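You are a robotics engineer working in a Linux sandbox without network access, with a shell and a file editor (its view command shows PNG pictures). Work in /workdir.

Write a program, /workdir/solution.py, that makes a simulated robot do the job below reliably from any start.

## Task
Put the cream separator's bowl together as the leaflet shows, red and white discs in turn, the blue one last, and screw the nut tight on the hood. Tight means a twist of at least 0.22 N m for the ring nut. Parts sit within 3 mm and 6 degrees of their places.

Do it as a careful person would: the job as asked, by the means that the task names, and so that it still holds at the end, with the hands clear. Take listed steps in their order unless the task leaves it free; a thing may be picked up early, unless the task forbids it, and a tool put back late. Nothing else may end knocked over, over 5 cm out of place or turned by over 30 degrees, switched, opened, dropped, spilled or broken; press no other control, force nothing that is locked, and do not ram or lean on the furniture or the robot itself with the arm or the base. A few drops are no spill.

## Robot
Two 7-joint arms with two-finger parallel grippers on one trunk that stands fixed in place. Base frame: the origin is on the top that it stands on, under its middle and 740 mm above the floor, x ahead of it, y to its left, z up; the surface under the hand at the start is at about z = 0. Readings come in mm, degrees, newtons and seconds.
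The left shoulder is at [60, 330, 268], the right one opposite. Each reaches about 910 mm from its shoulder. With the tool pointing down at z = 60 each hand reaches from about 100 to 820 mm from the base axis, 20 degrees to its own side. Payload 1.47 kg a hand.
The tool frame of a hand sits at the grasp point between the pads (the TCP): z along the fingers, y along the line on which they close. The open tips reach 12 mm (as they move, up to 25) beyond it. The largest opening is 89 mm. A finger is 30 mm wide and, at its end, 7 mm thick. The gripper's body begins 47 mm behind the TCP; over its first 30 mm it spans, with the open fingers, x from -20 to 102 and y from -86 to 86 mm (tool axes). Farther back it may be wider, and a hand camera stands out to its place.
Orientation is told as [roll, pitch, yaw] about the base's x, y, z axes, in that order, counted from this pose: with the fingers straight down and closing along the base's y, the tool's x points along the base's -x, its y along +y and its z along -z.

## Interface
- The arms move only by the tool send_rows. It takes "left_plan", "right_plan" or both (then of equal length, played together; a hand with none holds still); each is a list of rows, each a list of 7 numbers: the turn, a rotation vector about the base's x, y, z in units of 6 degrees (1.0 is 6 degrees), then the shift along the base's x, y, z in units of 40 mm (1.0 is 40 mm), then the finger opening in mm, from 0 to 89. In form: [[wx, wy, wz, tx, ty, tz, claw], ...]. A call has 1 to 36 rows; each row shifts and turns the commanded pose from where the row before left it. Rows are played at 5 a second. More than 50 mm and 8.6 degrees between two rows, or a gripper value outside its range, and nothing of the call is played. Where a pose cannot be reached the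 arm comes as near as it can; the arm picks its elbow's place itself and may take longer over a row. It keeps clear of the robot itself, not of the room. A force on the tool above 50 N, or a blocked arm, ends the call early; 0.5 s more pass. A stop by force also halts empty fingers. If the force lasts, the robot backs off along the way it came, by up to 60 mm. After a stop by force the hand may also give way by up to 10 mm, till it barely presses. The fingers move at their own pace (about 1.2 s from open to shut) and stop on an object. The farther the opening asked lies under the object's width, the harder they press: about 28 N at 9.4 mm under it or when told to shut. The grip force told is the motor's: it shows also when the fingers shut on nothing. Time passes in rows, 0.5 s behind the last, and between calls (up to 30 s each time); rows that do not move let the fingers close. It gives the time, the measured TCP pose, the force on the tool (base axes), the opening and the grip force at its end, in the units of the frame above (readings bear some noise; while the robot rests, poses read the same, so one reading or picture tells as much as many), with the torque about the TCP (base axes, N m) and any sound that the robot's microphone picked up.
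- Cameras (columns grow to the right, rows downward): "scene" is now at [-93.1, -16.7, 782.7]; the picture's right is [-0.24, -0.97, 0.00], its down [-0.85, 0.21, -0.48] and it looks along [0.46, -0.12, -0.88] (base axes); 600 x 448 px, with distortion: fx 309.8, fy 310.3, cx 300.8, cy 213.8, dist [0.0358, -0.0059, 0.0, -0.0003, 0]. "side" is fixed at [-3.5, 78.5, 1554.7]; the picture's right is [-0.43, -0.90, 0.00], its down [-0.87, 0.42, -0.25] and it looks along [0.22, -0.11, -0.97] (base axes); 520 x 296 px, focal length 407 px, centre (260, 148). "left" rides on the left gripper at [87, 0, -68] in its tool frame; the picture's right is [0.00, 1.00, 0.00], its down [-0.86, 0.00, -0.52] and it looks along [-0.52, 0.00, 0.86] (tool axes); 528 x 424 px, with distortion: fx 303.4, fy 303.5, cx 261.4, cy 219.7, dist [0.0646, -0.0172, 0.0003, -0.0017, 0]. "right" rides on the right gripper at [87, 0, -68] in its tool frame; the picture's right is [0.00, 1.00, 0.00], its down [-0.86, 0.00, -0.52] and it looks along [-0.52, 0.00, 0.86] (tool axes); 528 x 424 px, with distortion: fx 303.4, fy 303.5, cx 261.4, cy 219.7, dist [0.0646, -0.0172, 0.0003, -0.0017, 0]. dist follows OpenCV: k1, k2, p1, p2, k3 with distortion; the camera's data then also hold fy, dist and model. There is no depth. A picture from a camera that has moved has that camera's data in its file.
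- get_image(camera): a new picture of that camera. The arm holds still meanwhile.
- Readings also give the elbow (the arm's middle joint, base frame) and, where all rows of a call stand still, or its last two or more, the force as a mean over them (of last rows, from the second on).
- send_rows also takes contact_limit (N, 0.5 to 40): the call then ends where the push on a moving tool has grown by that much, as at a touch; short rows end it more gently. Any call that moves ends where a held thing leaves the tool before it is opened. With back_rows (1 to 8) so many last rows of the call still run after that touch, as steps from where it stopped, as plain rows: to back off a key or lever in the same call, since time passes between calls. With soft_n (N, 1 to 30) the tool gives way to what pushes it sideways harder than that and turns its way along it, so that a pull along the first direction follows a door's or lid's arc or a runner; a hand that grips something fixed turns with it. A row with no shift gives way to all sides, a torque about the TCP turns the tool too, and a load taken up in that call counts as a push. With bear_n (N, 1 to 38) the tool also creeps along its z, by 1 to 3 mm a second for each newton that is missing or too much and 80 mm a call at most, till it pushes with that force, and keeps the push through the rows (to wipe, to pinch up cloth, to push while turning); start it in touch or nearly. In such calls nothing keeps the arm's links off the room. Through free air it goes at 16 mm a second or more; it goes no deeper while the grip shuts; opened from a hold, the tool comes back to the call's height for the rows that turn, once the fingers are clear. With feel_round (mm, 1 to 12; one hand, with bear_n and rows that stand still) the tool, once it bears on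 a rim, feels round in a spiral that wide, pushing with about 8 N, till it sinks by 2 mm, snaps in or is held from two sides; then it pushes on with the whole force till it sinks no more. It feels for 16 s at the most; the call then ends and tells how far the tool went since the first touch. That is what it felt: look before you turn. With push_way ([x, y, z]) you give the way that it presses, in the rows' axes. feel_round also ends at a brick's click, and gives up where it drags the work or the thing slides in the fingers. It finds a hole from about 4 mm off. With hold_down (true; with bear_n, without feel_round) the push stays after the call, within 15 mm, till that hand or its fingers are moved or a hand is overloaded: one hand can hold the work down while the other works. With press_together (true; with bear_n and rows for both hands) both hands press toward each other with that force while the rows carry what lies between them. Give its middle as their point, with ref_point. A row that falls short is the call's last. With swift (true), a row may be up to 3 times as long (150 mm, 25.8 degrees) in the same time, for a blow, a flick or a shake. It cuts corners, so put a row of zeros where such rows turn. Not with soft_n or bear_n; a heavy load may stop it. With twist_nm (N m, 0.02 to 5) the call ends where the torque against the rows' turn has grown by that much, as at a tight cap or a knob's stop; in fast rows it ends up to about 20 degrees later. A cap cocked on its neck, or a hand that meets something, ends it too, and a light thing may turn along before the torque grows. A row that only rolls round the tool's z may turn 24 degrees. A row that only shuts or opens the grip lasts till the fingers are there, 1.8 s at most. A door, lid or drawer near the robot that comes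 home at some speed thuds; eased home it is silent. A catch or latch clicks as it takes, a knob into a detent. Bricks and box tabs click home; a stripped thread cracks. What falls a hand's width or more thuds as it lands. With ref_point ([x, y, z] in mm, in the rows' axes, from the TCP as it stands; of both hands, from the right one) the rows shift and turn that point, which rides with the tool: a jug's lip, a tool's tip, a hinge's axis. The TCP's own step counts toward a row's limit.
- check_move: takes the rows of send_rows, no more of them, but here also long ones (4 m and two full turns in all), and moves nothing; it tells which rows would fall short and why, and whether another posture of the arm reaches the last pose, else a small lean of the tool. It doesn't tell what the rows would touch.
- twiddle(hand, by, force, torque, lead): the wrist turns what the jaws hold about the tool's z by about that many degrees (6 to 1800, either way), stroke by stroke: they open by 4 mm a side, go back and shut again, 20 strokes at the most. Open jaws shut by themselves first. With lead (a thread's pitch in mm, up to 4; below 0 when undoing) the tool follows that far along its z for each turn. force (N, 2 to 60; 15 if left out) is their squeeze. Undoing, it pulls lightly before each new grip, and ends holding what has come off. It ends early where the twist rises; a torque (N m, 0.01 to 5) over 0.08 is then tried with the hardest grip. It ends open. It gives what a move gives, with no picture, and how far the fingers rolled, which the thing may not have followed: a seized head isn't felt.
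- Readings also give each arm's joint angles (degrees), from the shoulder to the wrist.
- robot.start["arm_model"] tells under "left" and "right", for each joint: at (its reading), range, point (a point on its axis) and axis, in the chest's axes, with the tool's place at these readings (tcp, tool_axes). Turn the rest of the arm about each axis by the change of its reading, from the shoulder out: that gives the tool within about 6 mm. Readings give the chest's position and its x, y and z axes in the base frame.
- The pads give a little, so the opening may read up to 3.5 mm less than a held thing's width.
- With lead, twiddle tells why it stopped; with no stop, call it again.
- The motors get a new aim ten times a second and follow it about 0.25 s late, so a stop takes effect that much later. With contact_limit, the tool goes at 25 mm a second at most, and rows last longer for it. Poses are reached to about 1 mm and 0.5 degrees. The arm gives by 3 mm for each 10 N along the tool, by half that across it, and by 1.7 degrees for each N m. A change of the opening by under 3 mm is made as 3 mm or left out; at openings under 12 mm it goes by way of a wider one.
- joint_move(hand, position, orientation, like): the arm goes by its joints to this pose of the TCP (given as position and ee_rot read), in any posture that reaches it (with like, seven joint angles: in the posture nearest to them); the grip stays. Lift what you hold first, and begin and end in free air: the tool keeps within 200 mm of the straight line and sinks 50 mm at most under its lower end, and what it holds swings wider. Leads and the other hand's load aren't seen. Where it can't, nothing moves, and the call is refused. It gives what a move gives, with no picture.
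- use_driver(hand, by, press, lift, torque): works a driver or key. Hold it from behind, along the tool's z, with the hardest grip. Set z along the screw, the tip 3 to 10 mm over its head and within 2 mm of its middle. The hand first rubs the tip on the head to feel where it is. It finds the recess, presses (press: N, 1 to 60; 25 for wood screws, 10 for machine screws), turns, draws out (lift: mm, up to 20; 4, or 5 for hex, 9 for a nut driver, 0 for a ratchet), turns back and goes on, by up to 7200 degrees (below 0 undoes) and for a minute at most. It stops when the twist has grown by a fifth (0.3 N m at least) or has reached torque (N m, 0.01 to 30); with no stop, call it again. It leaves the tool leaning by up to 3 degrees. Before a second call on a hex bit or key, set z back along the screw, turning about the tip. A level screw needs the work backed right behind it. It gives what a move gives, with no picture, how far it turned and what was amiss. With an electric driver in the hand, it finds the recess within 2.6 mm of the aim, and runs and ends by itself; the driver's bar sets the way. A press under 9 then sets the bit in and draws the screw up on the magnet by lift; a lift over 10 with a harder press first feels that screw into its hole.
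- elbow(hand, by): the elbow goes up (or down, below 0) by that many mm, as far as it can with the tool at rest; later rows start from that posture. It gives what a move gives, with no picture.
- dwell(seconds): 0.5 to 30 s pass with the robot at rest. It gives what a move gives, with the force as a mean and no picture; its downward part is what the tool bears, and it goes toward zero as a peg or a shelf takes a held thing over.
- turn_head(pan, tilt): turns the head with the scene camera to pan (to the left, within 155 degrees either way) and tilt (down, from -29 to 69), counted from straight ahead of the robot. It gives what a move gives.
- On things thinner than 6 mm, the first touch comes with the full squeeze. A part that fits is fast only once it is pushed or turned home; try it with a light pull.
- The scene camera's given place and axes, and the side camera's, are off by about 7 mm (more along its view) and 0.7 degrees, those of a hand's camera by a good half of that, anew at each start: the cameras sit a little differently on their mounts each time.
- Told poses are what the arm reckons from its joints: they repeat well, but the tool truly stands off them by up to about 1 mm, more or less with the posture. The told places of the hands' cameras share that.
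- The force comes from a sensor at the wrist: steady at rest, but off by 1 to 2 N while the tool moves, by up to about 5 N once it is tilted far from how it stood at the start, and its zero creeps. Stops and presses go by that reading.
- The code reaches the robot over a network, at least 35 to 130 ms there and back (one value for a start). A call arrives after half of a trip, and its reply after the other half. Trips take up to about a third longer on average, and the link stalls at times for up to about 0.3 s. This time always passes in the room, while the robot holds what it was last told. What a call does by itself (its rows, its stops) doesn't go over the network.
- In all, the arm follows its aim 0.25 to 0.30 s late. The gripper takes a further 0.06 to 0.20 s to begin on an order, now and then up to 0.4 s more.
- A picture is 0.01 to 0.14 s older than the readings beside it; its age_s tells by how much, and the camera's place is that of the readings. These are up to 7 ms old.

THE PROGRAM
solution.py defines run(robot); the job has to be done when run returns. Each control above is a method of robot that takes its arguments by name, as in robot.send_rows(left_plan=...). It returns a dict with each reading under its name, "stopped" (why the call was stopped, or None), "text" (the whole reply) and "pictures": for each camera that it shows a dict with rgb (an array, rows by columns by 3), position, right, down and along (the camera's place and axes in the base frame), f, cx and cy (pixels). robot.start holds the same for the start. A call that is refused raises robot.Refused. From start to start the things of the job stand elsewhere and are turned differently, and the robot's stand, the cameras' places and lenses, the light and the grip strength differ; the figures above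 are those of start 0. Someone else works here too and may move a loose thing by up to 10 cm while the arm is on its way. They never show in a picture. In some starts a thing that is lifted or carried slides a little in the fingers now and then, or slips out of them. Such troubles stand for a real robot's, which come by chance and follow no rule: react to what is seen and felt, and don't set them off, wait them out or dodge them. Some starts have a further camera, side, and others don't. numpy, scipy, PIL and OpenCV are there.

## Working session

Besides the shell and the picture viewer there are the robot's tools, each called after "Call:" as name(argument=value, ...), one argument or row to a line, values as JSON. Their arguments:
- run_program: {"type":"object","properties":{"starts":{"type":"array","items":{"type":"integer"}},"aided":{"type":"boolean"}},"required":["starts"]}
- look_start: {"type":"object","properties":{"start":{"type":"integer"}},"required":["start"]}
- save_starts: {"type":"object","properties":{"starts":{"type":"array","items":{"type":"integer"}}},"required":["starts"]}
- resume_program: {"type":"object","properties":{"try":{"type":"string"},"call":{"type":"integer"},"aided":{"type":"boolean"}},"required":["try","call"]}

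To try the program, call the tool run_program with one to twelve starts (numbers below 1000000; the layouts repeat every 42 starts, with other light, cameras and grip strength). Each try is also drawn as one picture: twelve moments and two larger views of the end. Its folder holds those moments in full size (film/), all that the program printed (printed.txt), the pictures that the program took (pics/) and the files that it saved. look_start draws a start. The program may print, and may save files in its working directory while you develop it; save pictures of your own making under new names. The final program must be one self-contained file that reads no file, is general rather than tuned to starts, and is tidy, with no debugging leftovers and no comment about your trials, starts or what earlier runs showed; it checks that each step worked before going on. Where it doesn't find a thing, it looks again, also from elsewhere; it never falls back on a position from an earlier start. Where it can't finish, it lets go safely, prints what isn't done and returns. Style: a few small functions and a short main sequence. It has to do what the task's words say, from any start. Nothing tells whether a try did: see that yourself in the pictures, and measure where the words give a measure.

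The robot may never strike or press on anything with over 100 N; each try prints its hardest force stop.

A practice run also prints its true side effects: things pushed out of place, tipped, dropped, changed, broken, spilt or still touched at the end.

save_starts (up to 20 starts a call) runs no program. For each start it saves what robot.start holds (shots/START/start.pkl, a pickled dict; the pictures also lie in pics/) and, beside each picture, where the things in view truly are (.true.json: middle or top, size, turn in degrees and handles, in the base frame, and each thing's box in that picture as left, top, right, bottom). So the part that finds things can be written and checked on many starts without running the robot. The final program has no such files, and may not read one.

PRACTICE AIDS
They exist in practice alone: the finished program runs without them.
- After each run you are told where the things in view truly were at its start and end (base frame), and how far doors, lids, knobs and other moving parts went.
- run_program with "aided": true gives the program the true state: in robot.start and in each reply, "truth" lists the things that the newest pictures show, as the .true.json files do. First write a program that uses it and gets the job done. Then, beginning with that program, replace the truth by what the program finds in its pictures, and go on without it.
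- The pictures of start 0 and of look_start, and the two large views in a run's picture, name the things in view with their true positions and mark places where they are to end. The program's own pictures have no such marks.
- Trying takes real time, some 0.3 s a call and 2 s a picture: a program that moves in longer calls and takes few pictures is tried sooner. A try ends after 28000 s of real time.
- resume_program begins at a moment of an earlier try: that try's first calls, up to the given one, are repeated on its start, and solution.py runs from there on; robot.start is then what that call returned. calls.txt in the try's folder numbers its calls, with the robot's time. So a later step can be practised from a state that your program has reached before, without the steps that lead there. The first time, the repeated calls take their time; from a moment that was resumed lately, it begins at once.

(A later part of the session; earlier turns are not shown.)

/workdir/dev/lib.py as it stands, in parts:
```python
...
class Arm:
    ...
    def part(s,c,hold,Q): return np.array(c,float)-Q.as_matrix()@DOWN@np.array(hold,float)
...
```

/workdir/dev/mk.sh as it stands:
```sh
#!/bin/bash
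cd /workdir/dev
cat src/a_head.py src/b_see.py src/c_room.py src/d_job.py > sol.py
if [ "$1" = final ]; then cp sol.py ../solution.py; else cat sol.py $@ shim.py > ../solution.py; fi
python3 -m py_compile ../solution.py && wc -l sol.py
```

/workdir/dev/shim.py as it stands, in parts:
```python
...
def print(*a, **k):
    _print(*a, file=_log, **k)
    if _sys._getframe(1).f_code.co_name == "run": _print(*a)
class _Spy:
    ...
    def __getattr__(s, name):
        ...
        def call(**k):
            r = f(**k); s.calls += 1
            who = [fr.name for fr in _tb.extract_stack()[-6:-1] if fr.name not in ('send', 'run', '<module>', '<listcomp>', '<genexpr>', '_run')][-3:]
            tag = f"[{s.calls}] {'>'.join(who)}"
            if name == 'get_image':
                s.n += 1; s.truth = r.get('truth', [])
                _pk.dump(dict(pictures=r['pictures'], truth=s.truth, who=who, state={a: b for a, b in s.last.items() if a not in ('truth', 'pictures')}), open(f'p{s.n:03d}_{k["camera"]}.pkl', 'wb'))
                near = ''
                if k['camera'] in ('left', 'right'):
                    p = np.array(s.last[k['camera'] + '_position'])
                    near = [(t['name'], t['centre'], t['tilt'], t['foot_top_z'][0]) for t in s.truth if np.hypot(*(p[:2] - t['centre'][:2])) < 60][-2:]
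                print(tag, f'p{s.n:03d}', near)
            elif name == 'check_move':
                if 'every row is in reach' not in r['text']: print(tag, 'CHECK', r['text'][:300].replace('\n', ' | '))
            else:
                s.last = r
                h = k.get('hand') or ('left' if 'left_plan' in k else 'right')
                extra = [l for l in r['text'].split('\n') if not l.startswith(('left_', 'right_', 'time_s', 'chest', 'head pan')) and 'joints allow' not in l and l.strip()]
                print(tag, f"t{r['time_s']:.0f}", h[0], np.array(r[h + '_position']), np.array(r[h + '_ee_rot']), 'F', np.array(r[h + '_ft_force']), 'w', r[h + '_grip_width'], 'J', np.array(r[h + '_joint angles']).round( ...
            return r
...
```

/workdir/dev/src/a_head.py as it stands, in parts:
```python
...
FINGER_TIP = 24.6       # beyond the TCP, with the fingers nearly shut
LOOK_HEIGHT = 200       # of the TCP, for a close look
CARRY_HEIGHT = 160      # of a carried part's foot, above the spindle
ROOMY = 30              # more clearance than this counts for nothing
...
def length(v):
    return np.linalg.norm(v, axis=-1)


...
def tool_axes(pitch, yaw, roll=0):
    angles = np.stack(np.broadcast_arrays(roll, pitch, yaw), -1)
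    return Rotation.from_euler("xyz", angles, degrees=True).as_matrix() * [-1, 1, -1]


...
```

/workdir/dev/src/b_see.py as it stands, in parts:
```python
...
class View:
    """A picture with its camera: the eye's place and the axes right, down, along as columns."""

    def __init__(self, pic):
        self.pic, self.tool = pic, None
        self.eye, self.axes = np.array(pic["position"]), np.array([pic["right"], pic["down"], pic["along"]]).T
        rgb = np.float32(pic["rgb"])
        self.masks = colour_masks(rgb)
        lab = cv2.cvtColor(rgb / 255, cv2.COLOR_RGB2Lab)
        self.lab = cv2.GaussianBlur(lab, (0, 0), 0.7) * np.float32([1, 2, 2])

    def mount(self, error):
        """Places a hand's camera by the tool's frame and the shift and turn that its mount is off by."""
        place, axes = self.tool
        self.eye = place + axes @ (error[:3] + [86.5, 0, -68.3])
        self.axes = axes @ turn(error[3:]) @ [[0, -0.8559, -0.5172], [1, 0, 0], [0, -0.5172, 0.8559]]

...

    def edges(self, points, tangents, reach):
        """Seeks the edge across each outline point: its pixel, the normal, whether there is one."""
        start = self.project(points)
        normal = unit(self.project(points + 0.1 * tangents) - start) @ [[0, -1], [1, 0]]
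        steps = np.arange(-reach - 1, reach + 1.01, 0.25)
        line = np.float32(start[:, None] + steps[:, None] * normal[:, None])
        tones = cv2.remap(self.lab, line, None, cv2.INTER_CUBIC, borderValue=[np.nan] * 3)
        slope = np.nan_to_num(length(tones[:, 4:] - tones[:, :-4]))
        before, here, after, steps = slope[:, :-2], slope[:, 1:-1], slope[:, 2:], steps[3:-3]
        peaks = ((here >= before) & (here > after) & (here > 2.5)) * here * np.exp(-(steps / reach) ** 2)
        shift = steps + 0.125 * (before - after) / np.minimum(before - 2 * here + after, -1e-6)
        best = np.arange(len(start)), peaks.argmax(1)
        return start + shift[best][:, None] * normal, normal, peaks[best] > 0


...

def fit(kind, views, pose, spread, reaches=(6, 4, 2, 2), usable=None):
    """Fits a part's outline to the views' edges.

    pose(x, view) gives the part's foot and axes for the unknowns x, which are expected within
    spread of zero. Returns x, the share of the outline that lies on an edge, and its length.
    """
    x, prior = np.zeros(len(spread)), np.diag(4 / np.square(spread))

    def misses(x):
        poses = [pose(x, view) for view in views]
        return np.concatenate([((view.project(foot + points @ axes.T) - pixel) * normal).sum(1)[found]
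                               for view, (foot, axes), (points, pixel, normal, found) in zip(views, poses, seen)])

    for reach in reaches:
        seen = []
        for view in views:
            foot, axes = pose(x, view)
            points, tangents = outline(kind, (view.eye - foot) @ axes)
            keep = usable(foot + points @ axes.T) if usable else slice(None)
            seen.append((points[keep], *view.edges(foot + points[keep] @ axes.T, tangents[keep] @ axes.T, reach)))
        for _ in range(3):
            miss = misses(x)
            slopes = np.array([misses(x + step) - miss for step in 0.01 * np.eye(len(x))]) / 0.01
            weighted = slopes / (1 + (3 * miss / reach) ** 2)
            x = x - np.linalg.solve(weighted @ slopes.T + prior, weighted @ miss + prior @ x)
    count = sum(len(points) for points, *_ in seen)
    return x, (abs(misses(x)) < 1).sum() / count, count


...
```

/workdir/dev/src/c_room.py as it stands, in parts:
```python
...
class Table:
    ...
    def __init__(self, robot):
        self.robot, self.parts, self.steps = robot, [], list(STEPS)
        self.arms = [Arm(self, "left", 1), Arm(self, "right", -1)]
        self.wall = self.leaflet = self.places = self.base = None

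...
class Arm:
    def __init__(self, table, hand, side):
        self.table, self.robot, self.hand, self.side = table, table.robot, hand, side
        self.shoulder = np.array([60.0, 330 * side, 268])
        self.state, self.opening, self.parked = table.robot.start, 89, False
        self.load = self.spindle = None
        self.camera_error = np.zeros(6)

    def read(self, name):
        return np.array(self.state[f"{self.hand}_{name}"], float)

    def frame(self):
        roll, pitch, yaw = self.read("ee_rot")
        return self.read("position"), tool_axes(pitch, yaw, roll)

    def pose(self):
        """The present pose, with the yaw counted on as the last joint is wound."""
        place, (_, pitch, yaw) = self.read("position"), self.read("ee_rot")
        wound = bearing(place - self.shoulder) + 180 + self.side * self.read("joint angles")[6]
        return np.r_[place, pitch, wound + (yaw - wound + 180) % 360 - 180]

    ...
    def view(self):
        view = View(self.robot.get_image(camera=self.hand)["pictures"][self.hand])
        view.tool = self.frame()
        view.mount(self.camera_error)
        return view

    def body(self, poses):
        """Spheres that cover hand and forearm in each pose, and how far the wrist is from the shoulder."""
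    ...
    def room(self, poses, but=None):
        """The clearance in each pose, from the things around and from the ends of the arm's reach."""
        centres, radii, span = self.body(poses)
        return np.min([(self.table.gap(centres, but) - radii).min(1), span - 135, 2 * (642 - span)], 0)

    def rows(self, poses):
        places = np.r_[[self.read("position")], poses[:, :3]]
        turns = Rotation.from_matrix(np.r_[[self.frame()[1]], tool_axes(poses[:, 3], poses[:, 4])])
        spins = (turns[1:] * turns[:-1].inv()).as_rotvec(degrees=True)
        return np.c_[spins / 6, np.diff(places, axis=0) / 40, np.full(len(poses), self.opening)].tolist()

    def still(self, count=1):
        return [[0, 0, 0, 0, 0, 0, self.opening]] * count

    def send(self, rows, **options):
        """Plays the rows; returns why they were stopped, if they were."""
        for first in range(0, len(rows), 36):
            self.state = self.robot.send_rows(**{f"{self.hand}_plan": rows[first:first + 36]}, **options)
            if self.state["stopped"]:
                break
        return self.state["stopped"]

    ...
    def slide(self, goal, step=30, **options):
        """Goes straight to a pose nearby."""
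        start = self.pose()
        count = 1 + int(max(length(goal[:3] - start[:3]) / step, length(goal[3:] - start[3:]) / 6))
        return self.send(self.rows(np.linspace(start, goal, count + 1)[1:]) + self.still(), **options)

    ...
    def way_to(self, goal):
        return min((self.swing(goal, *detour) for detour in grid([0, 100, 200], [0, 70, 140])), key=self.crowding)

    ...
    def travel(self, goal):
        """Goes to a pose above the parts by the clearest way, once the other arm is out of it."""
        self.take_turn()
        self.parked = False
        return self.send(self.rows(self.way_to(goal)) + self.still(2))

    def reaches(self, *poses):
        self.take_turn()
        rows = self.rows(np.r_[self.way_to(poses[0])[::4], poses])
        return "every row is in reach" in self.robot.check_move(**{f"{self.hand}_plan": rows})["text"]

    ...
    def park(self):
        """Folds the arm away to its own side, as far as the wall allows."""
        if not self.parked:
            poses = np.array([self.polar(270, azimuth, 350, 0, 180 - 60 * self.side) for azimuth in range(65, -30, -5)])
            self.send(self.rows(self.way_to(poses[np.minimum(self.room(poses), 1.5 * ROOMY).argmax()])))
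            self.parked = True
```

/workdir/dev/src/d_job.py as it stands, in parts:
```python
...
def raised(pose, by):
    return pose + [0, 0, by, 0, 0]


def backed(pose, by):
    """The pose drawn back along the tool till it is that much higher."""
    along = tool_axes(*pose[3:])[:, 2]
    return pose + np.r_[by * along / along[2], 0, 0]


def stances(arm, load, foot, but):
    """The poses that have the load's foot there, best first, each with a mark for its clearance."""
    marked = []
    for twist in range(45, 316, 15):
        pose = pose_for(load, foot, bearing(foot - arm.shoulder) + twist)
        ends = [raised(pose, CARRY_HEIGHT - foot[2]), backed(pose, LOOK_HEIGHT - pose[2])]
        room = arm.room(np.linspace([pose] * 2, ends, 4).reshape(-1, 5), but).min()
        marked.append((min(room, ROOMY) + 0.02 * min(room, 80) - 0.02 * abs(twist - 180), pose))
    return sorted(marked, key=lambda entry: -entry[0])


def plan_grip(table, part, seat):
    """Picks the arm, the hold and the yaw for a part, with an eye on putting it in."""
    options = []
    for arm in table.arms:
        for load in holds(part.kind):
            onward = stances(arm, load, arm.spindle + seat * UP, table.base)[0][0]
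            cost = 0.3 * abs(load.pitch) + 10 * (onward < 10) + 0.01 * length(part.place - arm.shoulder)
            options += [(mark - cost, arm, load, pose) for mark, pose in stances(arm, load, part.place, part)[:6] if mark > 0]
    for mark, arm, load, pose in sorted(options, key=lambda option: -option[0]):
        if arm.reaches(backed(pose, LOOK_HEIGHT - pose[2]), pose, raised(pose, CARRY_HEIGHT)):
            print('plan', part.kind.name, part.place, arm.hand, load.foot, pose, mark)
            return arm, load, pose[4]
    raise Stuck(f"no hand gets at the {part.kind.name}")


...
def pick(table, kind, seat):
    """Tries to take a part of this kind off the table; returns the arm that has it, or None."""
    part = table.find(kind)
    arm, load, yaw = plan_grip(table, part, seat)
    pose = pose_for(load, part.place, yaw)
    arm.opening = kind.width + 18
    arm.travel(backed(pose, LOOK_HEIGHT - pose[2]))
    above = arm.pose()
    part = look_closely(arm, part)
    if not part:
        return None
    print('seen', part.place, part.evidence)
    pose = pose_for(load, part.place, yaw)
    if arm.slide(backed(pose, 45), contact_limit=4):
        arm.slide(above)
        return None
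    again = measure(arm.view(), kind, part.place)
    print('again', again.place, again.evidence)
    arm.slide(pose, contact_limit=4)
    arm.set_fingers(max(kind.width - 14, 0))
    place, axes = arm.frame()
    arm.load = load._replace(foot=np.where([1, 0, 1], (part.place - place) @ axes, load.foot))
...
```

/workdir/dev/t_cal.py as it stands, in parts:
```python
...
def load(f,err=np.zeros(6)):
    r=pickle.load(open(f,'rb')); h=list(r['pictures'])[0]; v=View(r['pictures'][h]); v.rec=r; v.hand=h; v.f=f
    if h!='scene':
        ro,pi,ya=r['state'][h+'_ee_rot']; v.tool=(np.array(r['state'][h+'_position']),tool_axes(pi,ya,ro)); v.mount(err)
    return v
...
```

```bash
cd /workdir; grep -v -E "survey|calibrate" runs/012_start0/log.txt | sed -E 's/ +/ /g; s/\[ /[/g' | cut -c1-250 | sed -n '17,100p'
```

```text
 red disc [282.1 -377.9 0. ] 3.6
 ring nut [494.7 -176.2 0. ] 3.4
 bowl base [328. -203.7 0. ] inf
[39] reaches>take_turn>park t100 l [175.1 574.1 351. ] [0.3 0. -175. ] F [0.2 -0.2 -0.1] w 88.7 J [-1 -56 -34 129 -28 101 -23] 
plan sealing ring [154.8 -157.2 0. ] right [-13.6 -42.8 27.2] [152. -113.4 28.8 45. 376.3] 1.1890075613032067
[41] pick>travel t108 r [317.4 -65.4 200.2] [0.3 44.9 16.4] F [-0.1 -0.2 -0.4] w 24.9 J [157 -87 -75 100 -39 120 -101] 
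[42] pick>look_closely>view p019 []
seen [161.1 -162.2 0. ] 3.114214721777118
[43] pick>slide t116 r [201.3 -106. 74. ] [0.3 44.9 16.3] F [0.2 -0.2 -0.6] w 24.9 J [140 -96 -90 132 -50 103 -97] 
[44] pick>view p020 []
again [161.3 -162.4 0. ] -0.28204409616308307
[45] pick>slide t120 r [158.6 -118. 28.9] [-0.2 45.1 16. ] F [0.5 0.5 0.6] w 25.3 J [137 -95 -99 140 -55 95 -98] 
[46] pick>set_fingers t121 r [158.5 -118. 28.9] [-0.3 45.2 16. ] F [0.1 -0.3 -0.1] w 6.5 J [137 -95 -99 140 -55 95 -98] 
hold [-13.7 -43. 27.5]
[47] pick>slide t124 r [158.5 -118.3 187.9] [0.2 45. 16.7] F [0.3 -0.1 -0.9] w 6.5 J [139 -90 -74 137 -32 104 -89] 
[49] put_on>travel t132 r [270.1 -172.1 267.8] [-0.1 45.1 127. ] F [0.6 -0.6 -0.1] w 6.5 J [6 -53 52 147 -6 77 96] 
[50] put_on>travel t134 r [286.9 -186.5 189.6] [0.4 45.1 86. ] F [0.5 -0.3 0. ] w 6.5 J [-32 -38 78 135 2 85 125] 
[51] put_on>view p021 [('sealing ring', [329.0, -198.0, 165.0], 0, 161.0)]
goal [287.3 -187. 62.1 45. 85.8]
[52] put_on>lower>slide t140 r [287.2 -187.3 59.9] [-0.4 45.2 85.4] F [0.5 -0.3 0.5] w 6.5 J [-52 -40 106 141 11 66 130] 
[53] put_on>view p022 [('sealing ring', [330.0, -199.0, 36.0], 0, 32.0)]
[54] put_on>let_go>set_fingers t142 r [286.8 -187.3 60. ] [-0.3 45.2 85.5] F [-1.3 -0.4 1.3] w 13.7 J [-52 -40 106 141 11 66 130] 
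[55] put_on>let_go>slide t144 r [287.8 -187.8 220.5] [-0.3 45.1 85. ] F [0.3 -0.2 0.2] w 14.1 J [-30 -38 73 133 0 90 124] 
[56] put_on>view p023 [('sealing ring', [330.0, -200.0, 24.0], 0, 20.0)]
plan disc carrier [450.7 -30.9 0. ] right [-0. 0. 90.1] [450.7 -30.9 90.1 0. 217.4] 25.655814413903204
[58] pick>travel t150 r [450.3 -30.9 200.2] [0.2 0. -142.4] F [0.1 0.2 -0.2] w 40.9 J [7 7 32 115 -4 60 3] 
[59] pick>look_closely>view p024 [('disc carrier', [448.0, -25.0, 42.0], 0, 0.0)]
seen [447.4 -24.6 0. ] 4.957729578023327
[60] pick>slide t154 r [446.8 -24.6 134.8] [-0.2 -0.2 -142.4] F [0.2 0.2 0. ] w 40.9 J [9 13 31 120 -8 50 7] 
[61] pick>view p025 [('disc carrier', [448.0, -25.0, 42.0], 0, 0.0)]
again [447.4 -24.7 0. ] 4.14774442122267
[62] pick>slide t156 r [447.7 -24.4 90. ] [-0.1 -0.2 -142.4] F [0.2 0.3 0.1] w 40.9 J [10 18 29 121 -12 44 9] 
[63] pick>set_fingers t158 r [448.1 -24.6 90.2] [0.2 0. -142.8] F [0.2 0. 0.2] w 23.2 J [10 18 29 122 -12 44 10] 
hold [-0.5 -0.7 90.2]
[64] pick>slide t160 r [446.7 -24.3 249.8] [-0.2 -0.1 -142.4] F [0.1 0.2 -0.8] w 23.2 J [8 4 31 109 -2 68 2] 
[66] put_on>travel t163 r [330. -199.6 250.5] [0. -0.1 -154.2] F [0.1 0.2 -0.6] w 23.2 J [3 -37 18 144 12 72 -11] 
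[67] put_on>view p026 [('sealing ring', [330.0, -200.0, 24.0], 0, 20.0), ('disc carrier', [330.0, -200.0, 203.0], 0, 160.0)]
goal [329.7 -199.7 124.2 0. 205.8]
[68] put_on>lower>slide t169 r [329.8 -199.5 123.9] [-0.1 0.5 -154.1] F [0.1 0.3 0.6] w 23.2 J [4 -27 22 159 14 46 -11] stopped in row 6 (right hand): the force on the tool changed by as much as was asked; the commanded pose now lies on the row's lin
[69] put_on>view p027 [('sealing ring', [330.0, -200.0, 24.0], 0, 20.0), ('disc carrier', [330.0, -200.0, 76.0], 0, 34.0)]
[70] put_on>let_go>set_fingers t170 r [329.8 -199.5 123.8] [-0.1 0.4 -154.2] F [0.3 0.1 0. ] w 36.5 J [4 -27 22 159 14 46 -11] 
[71] put_on>let_go>slide t172 r [329.5 -199.6 220.2] [-0.1 0.5 -154.2] F [0.2 0.3 0. ] w 36.5 J [5 -36 18 149 12 66 -11] 
[72] put_on>view p028 [('sealing ring', [330.0, -200.0, 24.0], 0, 20.0), ('disc carrier', [330.0, -200.0, 76.0], 0, 34.0)]
plan red disc [221.9 -5.4 0. ] right [-0. 0. 46.3] [221.9 -5.4 46.3 0. 243.5] 26.902329091284095
[74] pick>travel t175 r [222.4 -5.2 200. ] [0.1 0.1 -116.3] F [0.2 0.1 0. ] w 49.6 J [24 -24 37 140 16 60 -14] 
[75] pick>look_closely>view p029 [('ribbed disc', [222.0, -6.0, 13.0], 0, 0.0)]
seen [220.5 -5.8 0. ] 5.337177576292016
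[76] pick>slide t180 r [220.4 -5.8 91.4] [0.1 0. -116.8] F [0.2 0.3 -0.1] w 49.6 J [20 -9 44 150 10 38 -7] 
[77] pick>view p030 [('ribbed disc', [222.0, -6.0, 13.0], 0, 0.0)]
again [220.7 -5.9 0. ] 3.691421596972284
[78] pick>slide t183 r [220.6 -5.8 46.3] [0.1 -0.1 -116.4] F [0.3 0.3 0.1] w 49.6 J [18 2 45 151 -2 28 2] 
[79] pick>set_fingers t184 r [220.6 -5.8 46.3] [0.1 -0.1 -116.4] F [0.1 0.3 0.2] w 30.8 J [18 2 45 151 -2 28 2] 
hold [0. -0.2 46.3]
[80] pick>slide t187 r [220.1 -6.3 206.4] [-0.3 0. -116.3] F [0.2 0.4 -0.2] w 30.8 J [22 -25 38 140 18 62 -15] 
[82] put_on>travel t190 r [329.8 -199.8 206.9] [0.1 -0.2 -154.3] F [0.1 0.2 -0.3] w 30.8 J [3 -35 20 150 13 64 -11] 
[83] put_on>view p031 [('disc carrier', [330.0, -200.0, 76.0], 0, 34.0), ('ribbed disc', [330.0, -200.0, 174.0], 0, 161.0)]
goal [329.2 -199.9 101.3 0. 205.8]
[84] put_on>lower>slide t195 r [328.9 -199.6 98.9] [0. 0.2 -154.3] F [0.2 0.1 -0.1] w 30.8 J [3 -23 25 161 14 40 -11] 
[85] put_on>view p032 [('disc carrier', [330.0, -200.0, 76.0], 0, 34.0), ('ribbed disc', [330.0, -200.0, 66.0], 0, 52.0)]
[86] put_on>let_go>set_fingers t196 r [329.1 -199.6 99.1] [0. 0.3 -154.3] F [0.2 0.1 0. ] w 45.6 J [3 -23 24 161 14 40 -11] 
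[87] put_on>let_go>slide t198 r [329.7 -200. 219.8] [0. 0.3 -154.3] F [0.1 0.2 -0.2] w 45.6 J [3 -36 20 149 13 66 -12] 
[88] put_on>view p033 [('disc carrier', [330.0, -200.0, 76.0], 0, 34.0), ('ribbed disc', [330.0, -200.0, 55.0], 0, 42.0)]
[89] reaches>take_turn>park t202 r [174.3 -574.8 350.1] [-0.2 -0.3 174.8] F [0.1 0.1 0. ] w 45.6 J [-29 -45 -22 130 -15 92 -41] 
plan white disc [424.5 174.3 0. ] left [-0. 0. 46.3] [424.5 174.3 46.3 0. 156.9] 26.815037008849025
[91] pick>travel t207 l [423.2 174.6 200.6] [-0.1 0.2 156.8] F [-0.1 -0.1 0.1] w 50.0 J [27 -12 -4 135 -1 57 1] 
[92] pick>look_closely>view p034 [('smooth disc', [421.0, 179.0, 13.0], 0, 0.0)]
seen [420.2 179.6 0. ] 4.541212249570832
[93] pick>slide t213 l [420.3 179.5 90.9] [-0.1 0.1 156.8] F [0.2 -0.5 0.3] w 50.0 J [26 -2 -4 144 0 37 0] 
[94] pick>view p035 [('smooth disc', [421.0, 179.0, 13.0], 0, 0.0)]
again [419.8 179.5 0. ] 3.5431717336400648
[95] pick>slide t215 l [420. 180.3 46. ] [-0.1 -0.4 156.8] F [0.2 0.1 0.2] w 50.0 J [26 6 -3 145 1 30 -1] 
[96] pick>set_fingers t217 l [420. 180.3 46.1] [-0.1 -0.4 156.8] F [0.4 0.1 0.5] w 31.5 J [26 6 -3 145 1 30 -1] 
hold [0.8 0.6 46.1]
[97] pick>slide t219 l [420.6 179.5 207. ] [0.4 -0.1 157.2] F [0.3 -0.3 -0.2] w 31.5 J [25 -14 -3 135 0 59 0] 
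[99] put_on>travel t223 l [329.3 -199. 205.6] [-0.2 0.4 117. ] F [0. 0.1 0. ] w 31.5 J [52 25 14 88 -6 67 4] 
[100] put_on>view p036 [('ribbed disc', [330.0, -200.0, 55.0], 0, 42.0), ('smooth disc', [330.0, -200.0, 172.0], 1, 159.0)]
goal [329.2 -198.8 101.1 0. 117. ]
[101] put_on>lower>slide t228 l [329.4 -198.1 99.5] [0.1 0.1 117. ] F [-0.1 -0.4 0.1] w 31.5 J [52 32 13 96 -8 53 5] 
[102] put_on>view p037 [('ribbed disc', [330.0, -199.0, 55.0], 0, 42.0), ('smooth disc', [330.0, -199.0, 66.0], 0, 53.0)]
[103] put_on>let_go>set_fingers t229 l [329.3 -199.1 99.4] [0.1 0.1 117. ] F [0.2 -0.1 -0.2] w 46.4 J [52 32 13 96 -8 53 5] 
[104] put_on>let_go>slide t231 l [329. -198.3 219.8] [0.1 0.1 117. ] F [0.2 0.2 0.3] w 46.4 J [52 25 14 86 -6 70 4] 
[105] put_on>view p038 [('ribbed disc', [330.0, -199.0, 55.0], 0, 42.0), ('smooth disc', [330.0, -200.0, 63.0], 0, 50.0)]
plan red disc [278.8 112.2 0. ] left [-0. 0. 46.3] [278.8 112.2 46.3 0. 135.1] 27.355920251076643
[107] pick>travel t234 l [279.2 112. 199.4] [-0.1 -0.4 135. ] F [0.1 -0.4 0.2] w 50.4 J [40 -30 4 150 2 61 -2] 
```

```bash
cd /workdir; grep -E "plan|lower|\] put_on t|CHECK" runs/012_start0/log.txt | sed -E 's/ +/ /g; s/\[ /[/g; s/the force on the tool changed by as much as was asked.*/CONTACT/' | cut -c1-330 | sed -n '9,100p'; grep -A6 "plan sealing" runs/012_start0/log.txt >/dev/null; python3 - <<'EOF'
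import pickle,glob
for f in sorted(glob.glob('/workdir/runs/012_start0/p0*.pkl'))[17:24]:
    r=pickle.load(open(f,'rb')); print(f[-14:],r['state']['right_elbow'])
print(pickle.load(open('/workdir/shots/0/start.pkl','rb'))['arm_model']['right'])
EOF
```

```text
plan red disc [278.8 112.2 0. ] left [-0. 0. 46.3] [278.8 112.2 46.3 0. 135.1] 27.355920251076643
[117] put_on>lower>slide t255 l [329.1 -198.9 104.5] [-0.2 0.2 116.8] F [-0.1 -0.1 0.8] w 31.5 J [52 32 13 96 -8 54 5] stopped in row 5 (left hand): CONTACT
plan white disc [128.9 -459.2 0. ] right [21.7 0. 45.6] [129.5 -460.4 50.4 -27. 118.1] 19.66820550742784
[134] put_on>lower>slide t290 r [329.1 -200. 116.1] [-0.2 -26.6 -153.9] F [-0.3 -0.1 0.3] w 31.9 J [2 -1 24 137 0 71 -1] stopped in row 5 (right hand): CONTACT
plan red disc [286.1 -374.2 0. ] right [16.9 0. 46.6] [282.3 -372.4 49.3 -15. 153.9] 22.61206820761512
[150] put_on>lower>slide t316 r [325.7 -202.2 123.7] [0. -15.1 -154.3] F [-0.4 -0.1 0.8] w 31.5 J [4 -14 21 147 5 61 -5] stopped in row 4 (right hand): CONTACT
plan white disc [309.9 -544.9 0. ] right [-0. 0. 46.3] [309.9 -544.9 46.3 0. 139.3] 27.35182337326043
[166] put_on>lower>slide t343 r [329.6 -200.1 128.5] [-0.2 0.2 -154.4] F [-0.4 0.1 0.9] w 31.5 J [7 -27 20 159 12 47 -9] stopped in row 4 (right hand): CONTACT
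plan blue disc [589.7 207.7 0. ] left [-0. 0. 48.6] [589.7 207.7 48.6 0. 167. ] 25.19414278201507
plan blue disc [498.7 244.6 0. ] left [-0. 0. 48.6] [498.7 244.6 48.6 0. 169. ] 26.388746249670042
[208] put_on>lower>slide t428 l [329.4 -199. 138.3] [-0.1 0.2 116.9] F [0.3 -0.7 0.8] w 31.5 J [75 29 -15 94 8 58 -5] stopped in row 4 (left hand): CONTACT
plan hood [434.1 -312.2 0. ] right [-0. 0. 114.1] [434.1 -312.2 114.1 0. 182.7] 26.99440725508824
[225] put_on>lower>slide t458 r [329.9 -199.5 142.8] [0. 0.1 -154.3] F [0. 0.1 -1.7] w 43.1 J [24 -27 2 158 1 50 -1] stopped in row 6 (right hand): CONTACT
plan ring nut [494.6 -176.2 0. ] left [-0. 0. 27.1] [494.6 -176.2 27.1 0. -4.4] 18.394896282644982
[242] put_on>lower>slide t493 l [330. -200.6 169.3] [0. 0.1 116.8] F [-0.1 -0.1 0.5] w 35.9 J [70 27 -9 91 5 62 -3] stopped in row 2 (left hand): CONTACT
/p018_left.pkl [-160.1, -502.0, 370.1]
p019_right.pkl [347.9, -398.0, 296.0]
p020_right.pkl [316.9, -477.1, 234.9]
p021_right.pkl [-57.0, -194.8, 505.9]
p022_right.pkl [-22.1, -141.1, 483.2]
p023_right.pkl [-63.0, -202.0, 507.1]
p024_right.pkl [134.1, -292.9, 553.9]
{'at': [63.15, -42.73, -23.08, 116.44, -15.85, 103.51, -138.03], 'range': [[-175.0, 175.0], [-116.0, 118.0], [-175.0, 175.0], [-3.0, 181.0], [-175.0, 175.0], [-95.0, 178.0], [-175.0, 175.0]], 'point': [[60.0, -330.0, 0.0], [60.0, -330.0, 0.0], [-29.8, -507.4, 215.3], [4.6, -485.0, 248.0], [253.5, -289.4, 400.0], [253.5, -289.4, 400.0], [309.9, -238.6, 302.8]], 'axis': [[0.0, 0.0, 1.0], [-0.8922, 0.4517, 0.0], [-0.3065, -0.6053, 0.7346], [-0.6907, 0.6724, 0.2659], [0.7229, 0.6509, 0.2318], [-0.6692, 0.7431, 0.0002], [-0.0014, -0.001, -1.0]], 'slides': [False, False, False, False, False, False, False], 'tcp': [309.6, -238.8, 153.0], 'tool_axes': [[-1.0, -0.0007, 0.0014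], [-0.0007, 1.0, -0.001], [-0.0014, -0.001, -1.0]]}
```

```bash
cd /workdir/dev; cat > ed.py <<'EOF'
def sub(f,a,b):
    p='/workdir/dev/src/'+f; s=open(p).read(); assert s.count(a)==1,(f,a,s.count(a)); open(p,'w').write(s.replace(a,b))
def cut(f,a,z,b):
    p='/workdir/dev/src/'+f; s=open(p).read(); i=s.index(a); j=s.index(z,i) if z else len(s); open(p,'w').write(s[:i]+b+s[j:])
EOF
python3 - <<'EOF'
from ed import *
sub('b_see.py','self.pic, self.tool = pic, None','self.pic, self.tool, self.opening = pic, tool, opening')
sub('b_see.py','def __init__(self, pic):','def __init__(self, pic, tool=None, opening=None):')
sub('b_see.py','''    def edges(self''','''    def unhidden(self, points):
        """Whether each point is in sight past the fingers."""
        if not self.tool:
            return np.ones(len(points), bool)
        place, axes = self.tool
        ray = (points - self.eye) @ axes
        x, y, _ = (CAMERA + ray * (FINGER_TIP - CAMERA[2]) / np.maximum(ray[:, 2:], FINGER_TIP - CAMERA[2])).T
        return (x > 18) | (abs(y) < self.opening / 2 - 2)

    def edges(self''')
sub('b_see.py','(error[:3] + [86.5, 0, -68.3])','(CAMERA + error[:3])')
sub('b_see.py',', usable=None):','):')
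sub('b_see.py','usable(foot + points @ axes.T) if usable else slice(None)','view.unhidden(foot + points @ axes.T)\n            if keep.mean() < 0.3:\n                return x, 0, 1')
sub('a_head.py','LOOK_HEIGHT = 200 ','CAMERA = np.array([86.5, 0, -68.3])     # in the tool frame\nLOOK_HEIGHT = 200 ')
sub('c_room.py','''        view = View(self.robot.get_image(camera=self.hand)["pictures"][self.hand])
        view.tool = self.frame()
''','''        pic = self.robot.get_image(camera=self.hand)["pictures"][self.hand]
        view = View(pic, self.frame(), self.read("grip_width"))
''')
sub('c_room.py','''        return self.send(self.rows(self.way_to(goal)) + self.still(2))
''','''        self.follow(self.way_to(goal))

    def follow(self, way):
        """Follows a way piece by piece and keeps the elbow up, where the clearances expect it."""
        for piece in np.array_split(way, 1 + len(way) // 8):
            if self.send(self.rows(piece) + self.still()):
                break
            if length(self.read("elbow") - self.body(piece)[0][-1, -1]) > 70:
                self.state = self.robot.elbow(hand=self.hand, by=150)
''')
sub('c_room.py','self.send(self.rows(self.way_to(poses[np.minimum(self.room(poses), 1.5 * ROOMY).argmax()])))','self.follow(self.way_to(poses[np.minimum(self.room(poses), 1.5 * ROOMY).argmax()]))')
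cut('d_job.py','def backed(','def stances','''def backed(pose):
    """The pose drawn back along the tool, till the fingers are clear of the part."""
    along = tool_axes(*pose[3:])[:, 2]
    return pose + np.r_[45 * along / along[2], 0, 0]


def lookout(pose):
    return raised(backed(pose), max(LOOK_HEIGHT - backed(pose)[2], 0))


''')
sub('d_job.py','CARRY_HEIGHT - foot[2]), backed(pose, LOOK_HEIGHT - pose[2])]','CARRY_HEIGHT - foot[2]), lookout(pose)]')
sub('d_job.py','np.linspace([pose] * 2, ends, 4)','np.linspace([pose, backed(pose)], ends, 4)')
sub('d_job.py','arm.reaches(backed(pose, LOOK_HEIGHT - pose[2]), pose,','arm.reaches(lookout(pose), backed(pose), pose,')
sub('d_job.py','''    arm.opening = kind.width + 18
    arm.travel(backed(pose, LOOK_HEIGHT - pose[2]))
''','''    arm.opening = 89
    arm.travel(lookout(pose))
''')
sub('d_job.py','''    if arm.slide(backed(pose, 45), contact_limit=4):''','''    arm.opening = kind.width + 18
    if arm.slide(backed(pose), contact_limit=4):''')
s=open('shim.py').read()
s=s.replace("round().astype(int), ' | '","round().astype(int), 'E', np.array(r[h + '_elbow']).round().astype(int), ' | '").replace("' | '.join(extra)[:330]","' | '.join(extra).replace('the force on the tool changed by as much as was asked', 'CONTACT').split('; the commanded pose')[0][:400]")
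open('shim.py','w').write(s)
EOF
./mk.sh
```

```text
673 sol.py
```

Call:
run_program(
  starts=[1,2,3,12],
  aided=true,
)

```text
start 1: the program crashed; ended at 177 s after 110 calls; force stops 0; side effects: none; picture: runs/013_start1/film.png
truly, at the start (base frame, mm): sealing ring middle [205.0, 17.0, 4.0], turned -38.0 degrees; disc carrier middle [350.0, 20.0, 42.0], turned -7.0 degrees; ribbed disc middle [312.0, 177.0, 13.0], turned 85.0 degrees; smooth disc middle [465.0, -314.0, 13.0], turned -103.0 degrees; ribbed disc middle [451.0, 15.0, 13.0], turned -73.0 degrees; smooth disc middle [556.0, 266.0, 13.0], turned 110.0 degrees; ribbed disc middle [292.0, 319.0, 13.0], turned 130.0 degrees; smooth disc middle [286.0, -259.0, 13.0], turned 31.0 degrees; cream disc middle [455.0, 361.0, 18.0], turned -95.0 degrees; bowl hood middle [278.0, -466.0, 52.0], turned -52.0 degrees; ring nut middle [99.0, -178.0, 8.0], turned 96.0 degrees; separator leaflet middle [643.0, -90.0, 133.0], turned -87.0 degrees
truly, at the end (base frame, mm): sealing ring middle [329.0, -100.0, 24.0], turned 44.0 degrees; disc carrier middle [350.0, 20.0, 42.0], turned -7.0 degrees; ribbed disc middle [312.0, 177.0, 13.0], turned 85.0 degrees; smooth disc middle [465.0, -314.0, 13.0], turned -103.0 degrees; ribbed disc middle [451.0, 15.0, 13.0], turned -73.0 degrees; smooth disc middle [556.0, 266.0, 13.0], turned 110.0 degrees; ribbed disc middle [292.0, 319.0, 13.0], turned 130.0 degrees; smooth disc middle [286.0, -259.0, 13.0], turned 31.0 degrees; cream disc middle [455.0, 361.0, 18.0], turned -95.0 degrees; bowl hood middle [278.0, -466.0, 52.0], turned -52.0 degrees; ring nut middle [99.0, -178.0, 8.0], turned 96.0 degrees
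Traceback (most recent call last):
  File "solution.py", line 714, in run
    _run(_Spy(robot))
    ~~~~^^^^^^^^^^^^^
  File "solution.py", line 664, in run
    arm = pick(table, kind, seat)
  File "solution.py", line 581, in pick
    part = table.find(kind)
  File "solution.py", line 354, in find
    self.survey(aside)
    ~~~~~~~~~~~^^^^^^^
  File "solution.py", line 348, in survey
    arm.travel(pose)
    ~~~~~~~~~~^^^^^^
  File "solution.py", line 460, in travel
    self.follow(self.way_to(goal))
    ~~~~~~~~~~~^^^^^^^^^^^^^^^^^^^
  File "solution.py", line 465, in follow
    if self.send(self.rows(piece) + self.still()):
       ~~~~~~~~~^^^^^^^^^^^^^^^^^^^^^^^^^^^^^^^^^
  File "solution.py", line 421, in send
    self.state = self.robot.send_rows(**{f"{self.hand}_plan": rows[first:first + 36]}, **options)
                 ~~~~~~~~~~~~~~~~~~~~^^^^^^^^^^^^^^^^^^^^^^^^^^^^^^^^^^^^^^^^^^^^^^^^^^^^^^^^^^^^
  File "solution.py", line 689, in call
    r = f(**k); s.calls += 1
Refused: row 1 steps farther than a row can; nothing moved

start 2: the program ran to its end; ended at 646 s after 414 calls; force stops 0; side effects: none; picture: runs/013_start2/film.png
truly, at the start (base frame, mm): sealing ring middle [145.0, -4.0, 4.0], turned 65.0 degrees; disc carrier middle [365.0, 96.0, 42.0], turned 150.0 degrees; ribbed disc middle [255.0, 147.0, 13.0], turned -98.0 degrees; smooth disc middle [212.0, -174.0, 13.0], turned 77.0 degrees; ribbed disc middle [417.0, -333.0, 13.0], turned -171.0 degrees; smooth disc middle [501.0, 253.0, 13.0], turned -94.0 degrees; ribbed disc middle [136.0, 174.0, 13.0], turned -123.0 degrees; smooth disc middle [44.0, -167.0, 13.0], turned 157.0 degrees; cream disc middle [367.0, 289.0, 18.0], turned 79.0 degrees; bowl hood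 middle [346.0, -205.0, 52.0], turned -117.0 degrees; ring nut middle [321.0, -363.0, 8.0], turned 58.0 degrees; separator leaflet middle [578.0, -94.0, 133.0], turned -88.0 degrees
truly, at the end (base frame, mm): sealing ring middle [280.0, -50.0, 24.0], turned 62.0 degrees; disc carrier middle [280.0, -50.0, 76.0], turned 134.0 degrees; ribbed disc middle [281.0, -50.0, 71.0], turned -115.0 degrees; smooth disc middle [279.0, -50.0, 79.0], turned 91.0 degrees; ribbed disc middle [280.0, -50.0, 87.0], turned -88.0 degrees; smooth disc middle [280.0, -50.0, 95.0], turned -144.0 degrees; ribbed disc middle [279.0, -50.0, 55.0], turned -77.0 degrees; smooth disc middle [280.0, -50.0, 63.0], turned 159.0 degrees; cream disc middle [279.0, -50.0, 107.0], turned 26.0 degrees; bowl hood middle [369.0, -283.0, 44.0], turned 59.0 degrees; ring nut middle [321.0, -363.0, 8.0], turned 58.0 degrees
Not done: the hood doesn't go on.

start 3: the program crashed; ended at 558 s after 343 calls; force stops 0; side effects: none; picture: runs/013_start3/film.png
truly, at the start (base frame, mm): sealing ring middle [141.0, 94.0, 4.0], turned 52.0 degrees; disc carrier middle [249.0, -84.0, 42.0], turned 72.0 degrees; ribbed disc middle [443.0, 506.0, 13.0], turned -174.0 degrees; smooth disc middle [389.0, 51.0, 13.0], turned 141.0 degrees; ribbed disc middle [366.0, -269.0, 13.0], turned 2.0 degrees; smooth disc middle [270.0, 513.0, 13.0], turned -112.0 degrees; ribbed disc middle [235.0, 364.0, 13.0], turned 49.0 degrees; smooth disc middle [270.0, -229.0, 13.0], turned 106.0 degrees; cream disc middle [391.0, 388.0, 18.0], turned 99.0 degrees; bowl hood middle [387.0, -96.0, 52.0], turned -175.0 degrees; ring nut middle [158.0, -217.0, 8.0], turned -114.0 degrees; separator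 leaflet middle [578.0, 78.0, 133.0], turned -96.0 degrees
truly, at the end (base frame, mm): sealing ring middle [280.0, 49.0, 24.0], turned 86.0 degrees; disc carrier middle [280.0, 50.0, 76.0], turned 95.0 degrees; ribbed disc middle [280.0, 50.0, 71.0], turned 109.0 degrees; smooth disc middle [280.0, 50.0, 95.0], turned 114.0 degrees; ribbed disc middle [281.0, 50.0, 55.0], turned 53.0 degrees; smooth disc middle [281.0, 50.0, 79.0], turned 163.0 degrees; ribbed disc middle [280.0, 50.0, 87.0], turned -28.0 degrees; smooth disc middle [280.0, 50.0, 63.0], turned 126.0 degrees; cream disc middle [280.0, 50.0, 107.0], turned 36.0 degrees; bowl hood middle [279.0, 51.0, 80.0], turned -151.0 degrees; ring nut middle [280.0, 50.0, 150.0], turned 128.0 degrees; separator leaflet middle [578.0, 78.0, 133.0], turned -96.0 degrees
Traceback (most recent call last):
  File "solution.py", line 714, in run
    _run(_Spy(robot))
    ~~~~^^^^^^^^^^^^^
  File "solution.py", line 665, in run
    if arm and put_on(arm, seat):
               ~~~~~~^^^^^^^^^^^
  File "solution.py", line 647, in put_on
    let_go(arm)
    ~~~~~~^^^^^
  File "solution.py", line 616, in let_go
    arm.slide(raised(arm.pose(), max(LOOK_HEIGHT + 20 - arm.pose()[2], 0)))
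    ~~~~~~~~~^^^^^^^^^^^^^^^^^^^^^^^^^^^^^^^^^^^^^^^^^^^^^^^^^^^^^^^^^^^^^^
  File "solution.py", line 434, in slide
    return self.send(self.rows(np.linspace(start, goal, count + 1)[1:]) + self.still(), **options)
           ~~~~~~~~~^^^^^^^^^^^^^^^^^^^^^^^^^^^^^^^^^^^^^^^^^^^^^^^^^^^^^^^^^^^^^^^^^^^^^^^^^^^^^^
  File "solution.py", line 421, in send
    self.state = self.robot.send_rows(**{f"{self.hand}_plan": rows[first:first + 36]}, **options)
                 ~~~~~~~~~~~~~~~~~~~~^^^^^^^^^^^^^^^^^^^^^^^^^^^^^^^^^^^^^^^^^^^^^^^^^^^^^^^^^^^^
  File "solution.py", line 689, in call
    r = f(**k); s.calls += 1
Refused: row 1 steps farther than a row can; nothing moved

start 12: the program ran to its end; ended at 335 s after 172 calls; force stops 0; side effects: none; picture: runs/013_start12/film.png
truly, at the start (base frame, mm): sealing ring middle [194.0, -184.0, 4.0], turned -18.0 degrees; disc carrier middle [317.0, -48.0, 42.0], turned 85.0 degrees; ribbed disc middle [128.0, -62.0, 13.0], turned 127.0 degrees; smooth disc middle [549.0, -464.0, 13.0], turned 54.0 degrees; ribbed disc middle [697.0, -276.0, 13.0], turned 24.0 degrees; smooth disc middle [124.0, 187.0, 13.0], turned 133.0 degrees; ribbed disc middle [277.0, 68.0, 13.0], turned 53.0 degrees; smooth disc middle [828.0, -452.0, 13.0], turned 66.0 degrees; cream disc middle [309.0, 187.0, 18.0], turned 30.0 degrees; bowl hood middle [467.0, -299.0, 52.0], turned -40.0 degrees; ring nut middle [342.0, -326.0, 8.0], turned 146.0 degrees; separator leaflet middle [557.0, 33.0, 133.0], turned -50.0 degrees
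truly, at the end (base frame, mm): sealing ring middle [375.0, -191.0, 24.0], turned -91.0 degrees; disc carrier middle [375.0, -191.0, 76.0], turned 59.0 degrees; ribbed disc middle [128.0, -62.0, 13.0], turned 127.0 degrees; smooth disc middle [549.0, -464.0, 13.0], turned 54.0 degrees; ribbed disc middle [697.0, -276.0, 13.0], turned 24.0 degrees; smooth disc middle [124.0, 187.0, 13.0], turned 133.0 degrees; ribbed disc middle [277.0, 68.0, 13.0], turned 53.0 degrees; smooth disc middle [828.0, -452.0, 13.0], turned 66.0 degrees; cream disc middle [309.0, 187.0, 18.0], turned 30.0 degrees; bowl hood middle [467.0, -299.0, 52.0], turned -40.0 degrees; ring nut middle [342.0, -326.0, 8.0], turned 146.0 degrees; separator leaflet middle [557.0, 33.0, 133.0], turned -50.0 degrees
Not done: no disc carrier is to be seen.
```

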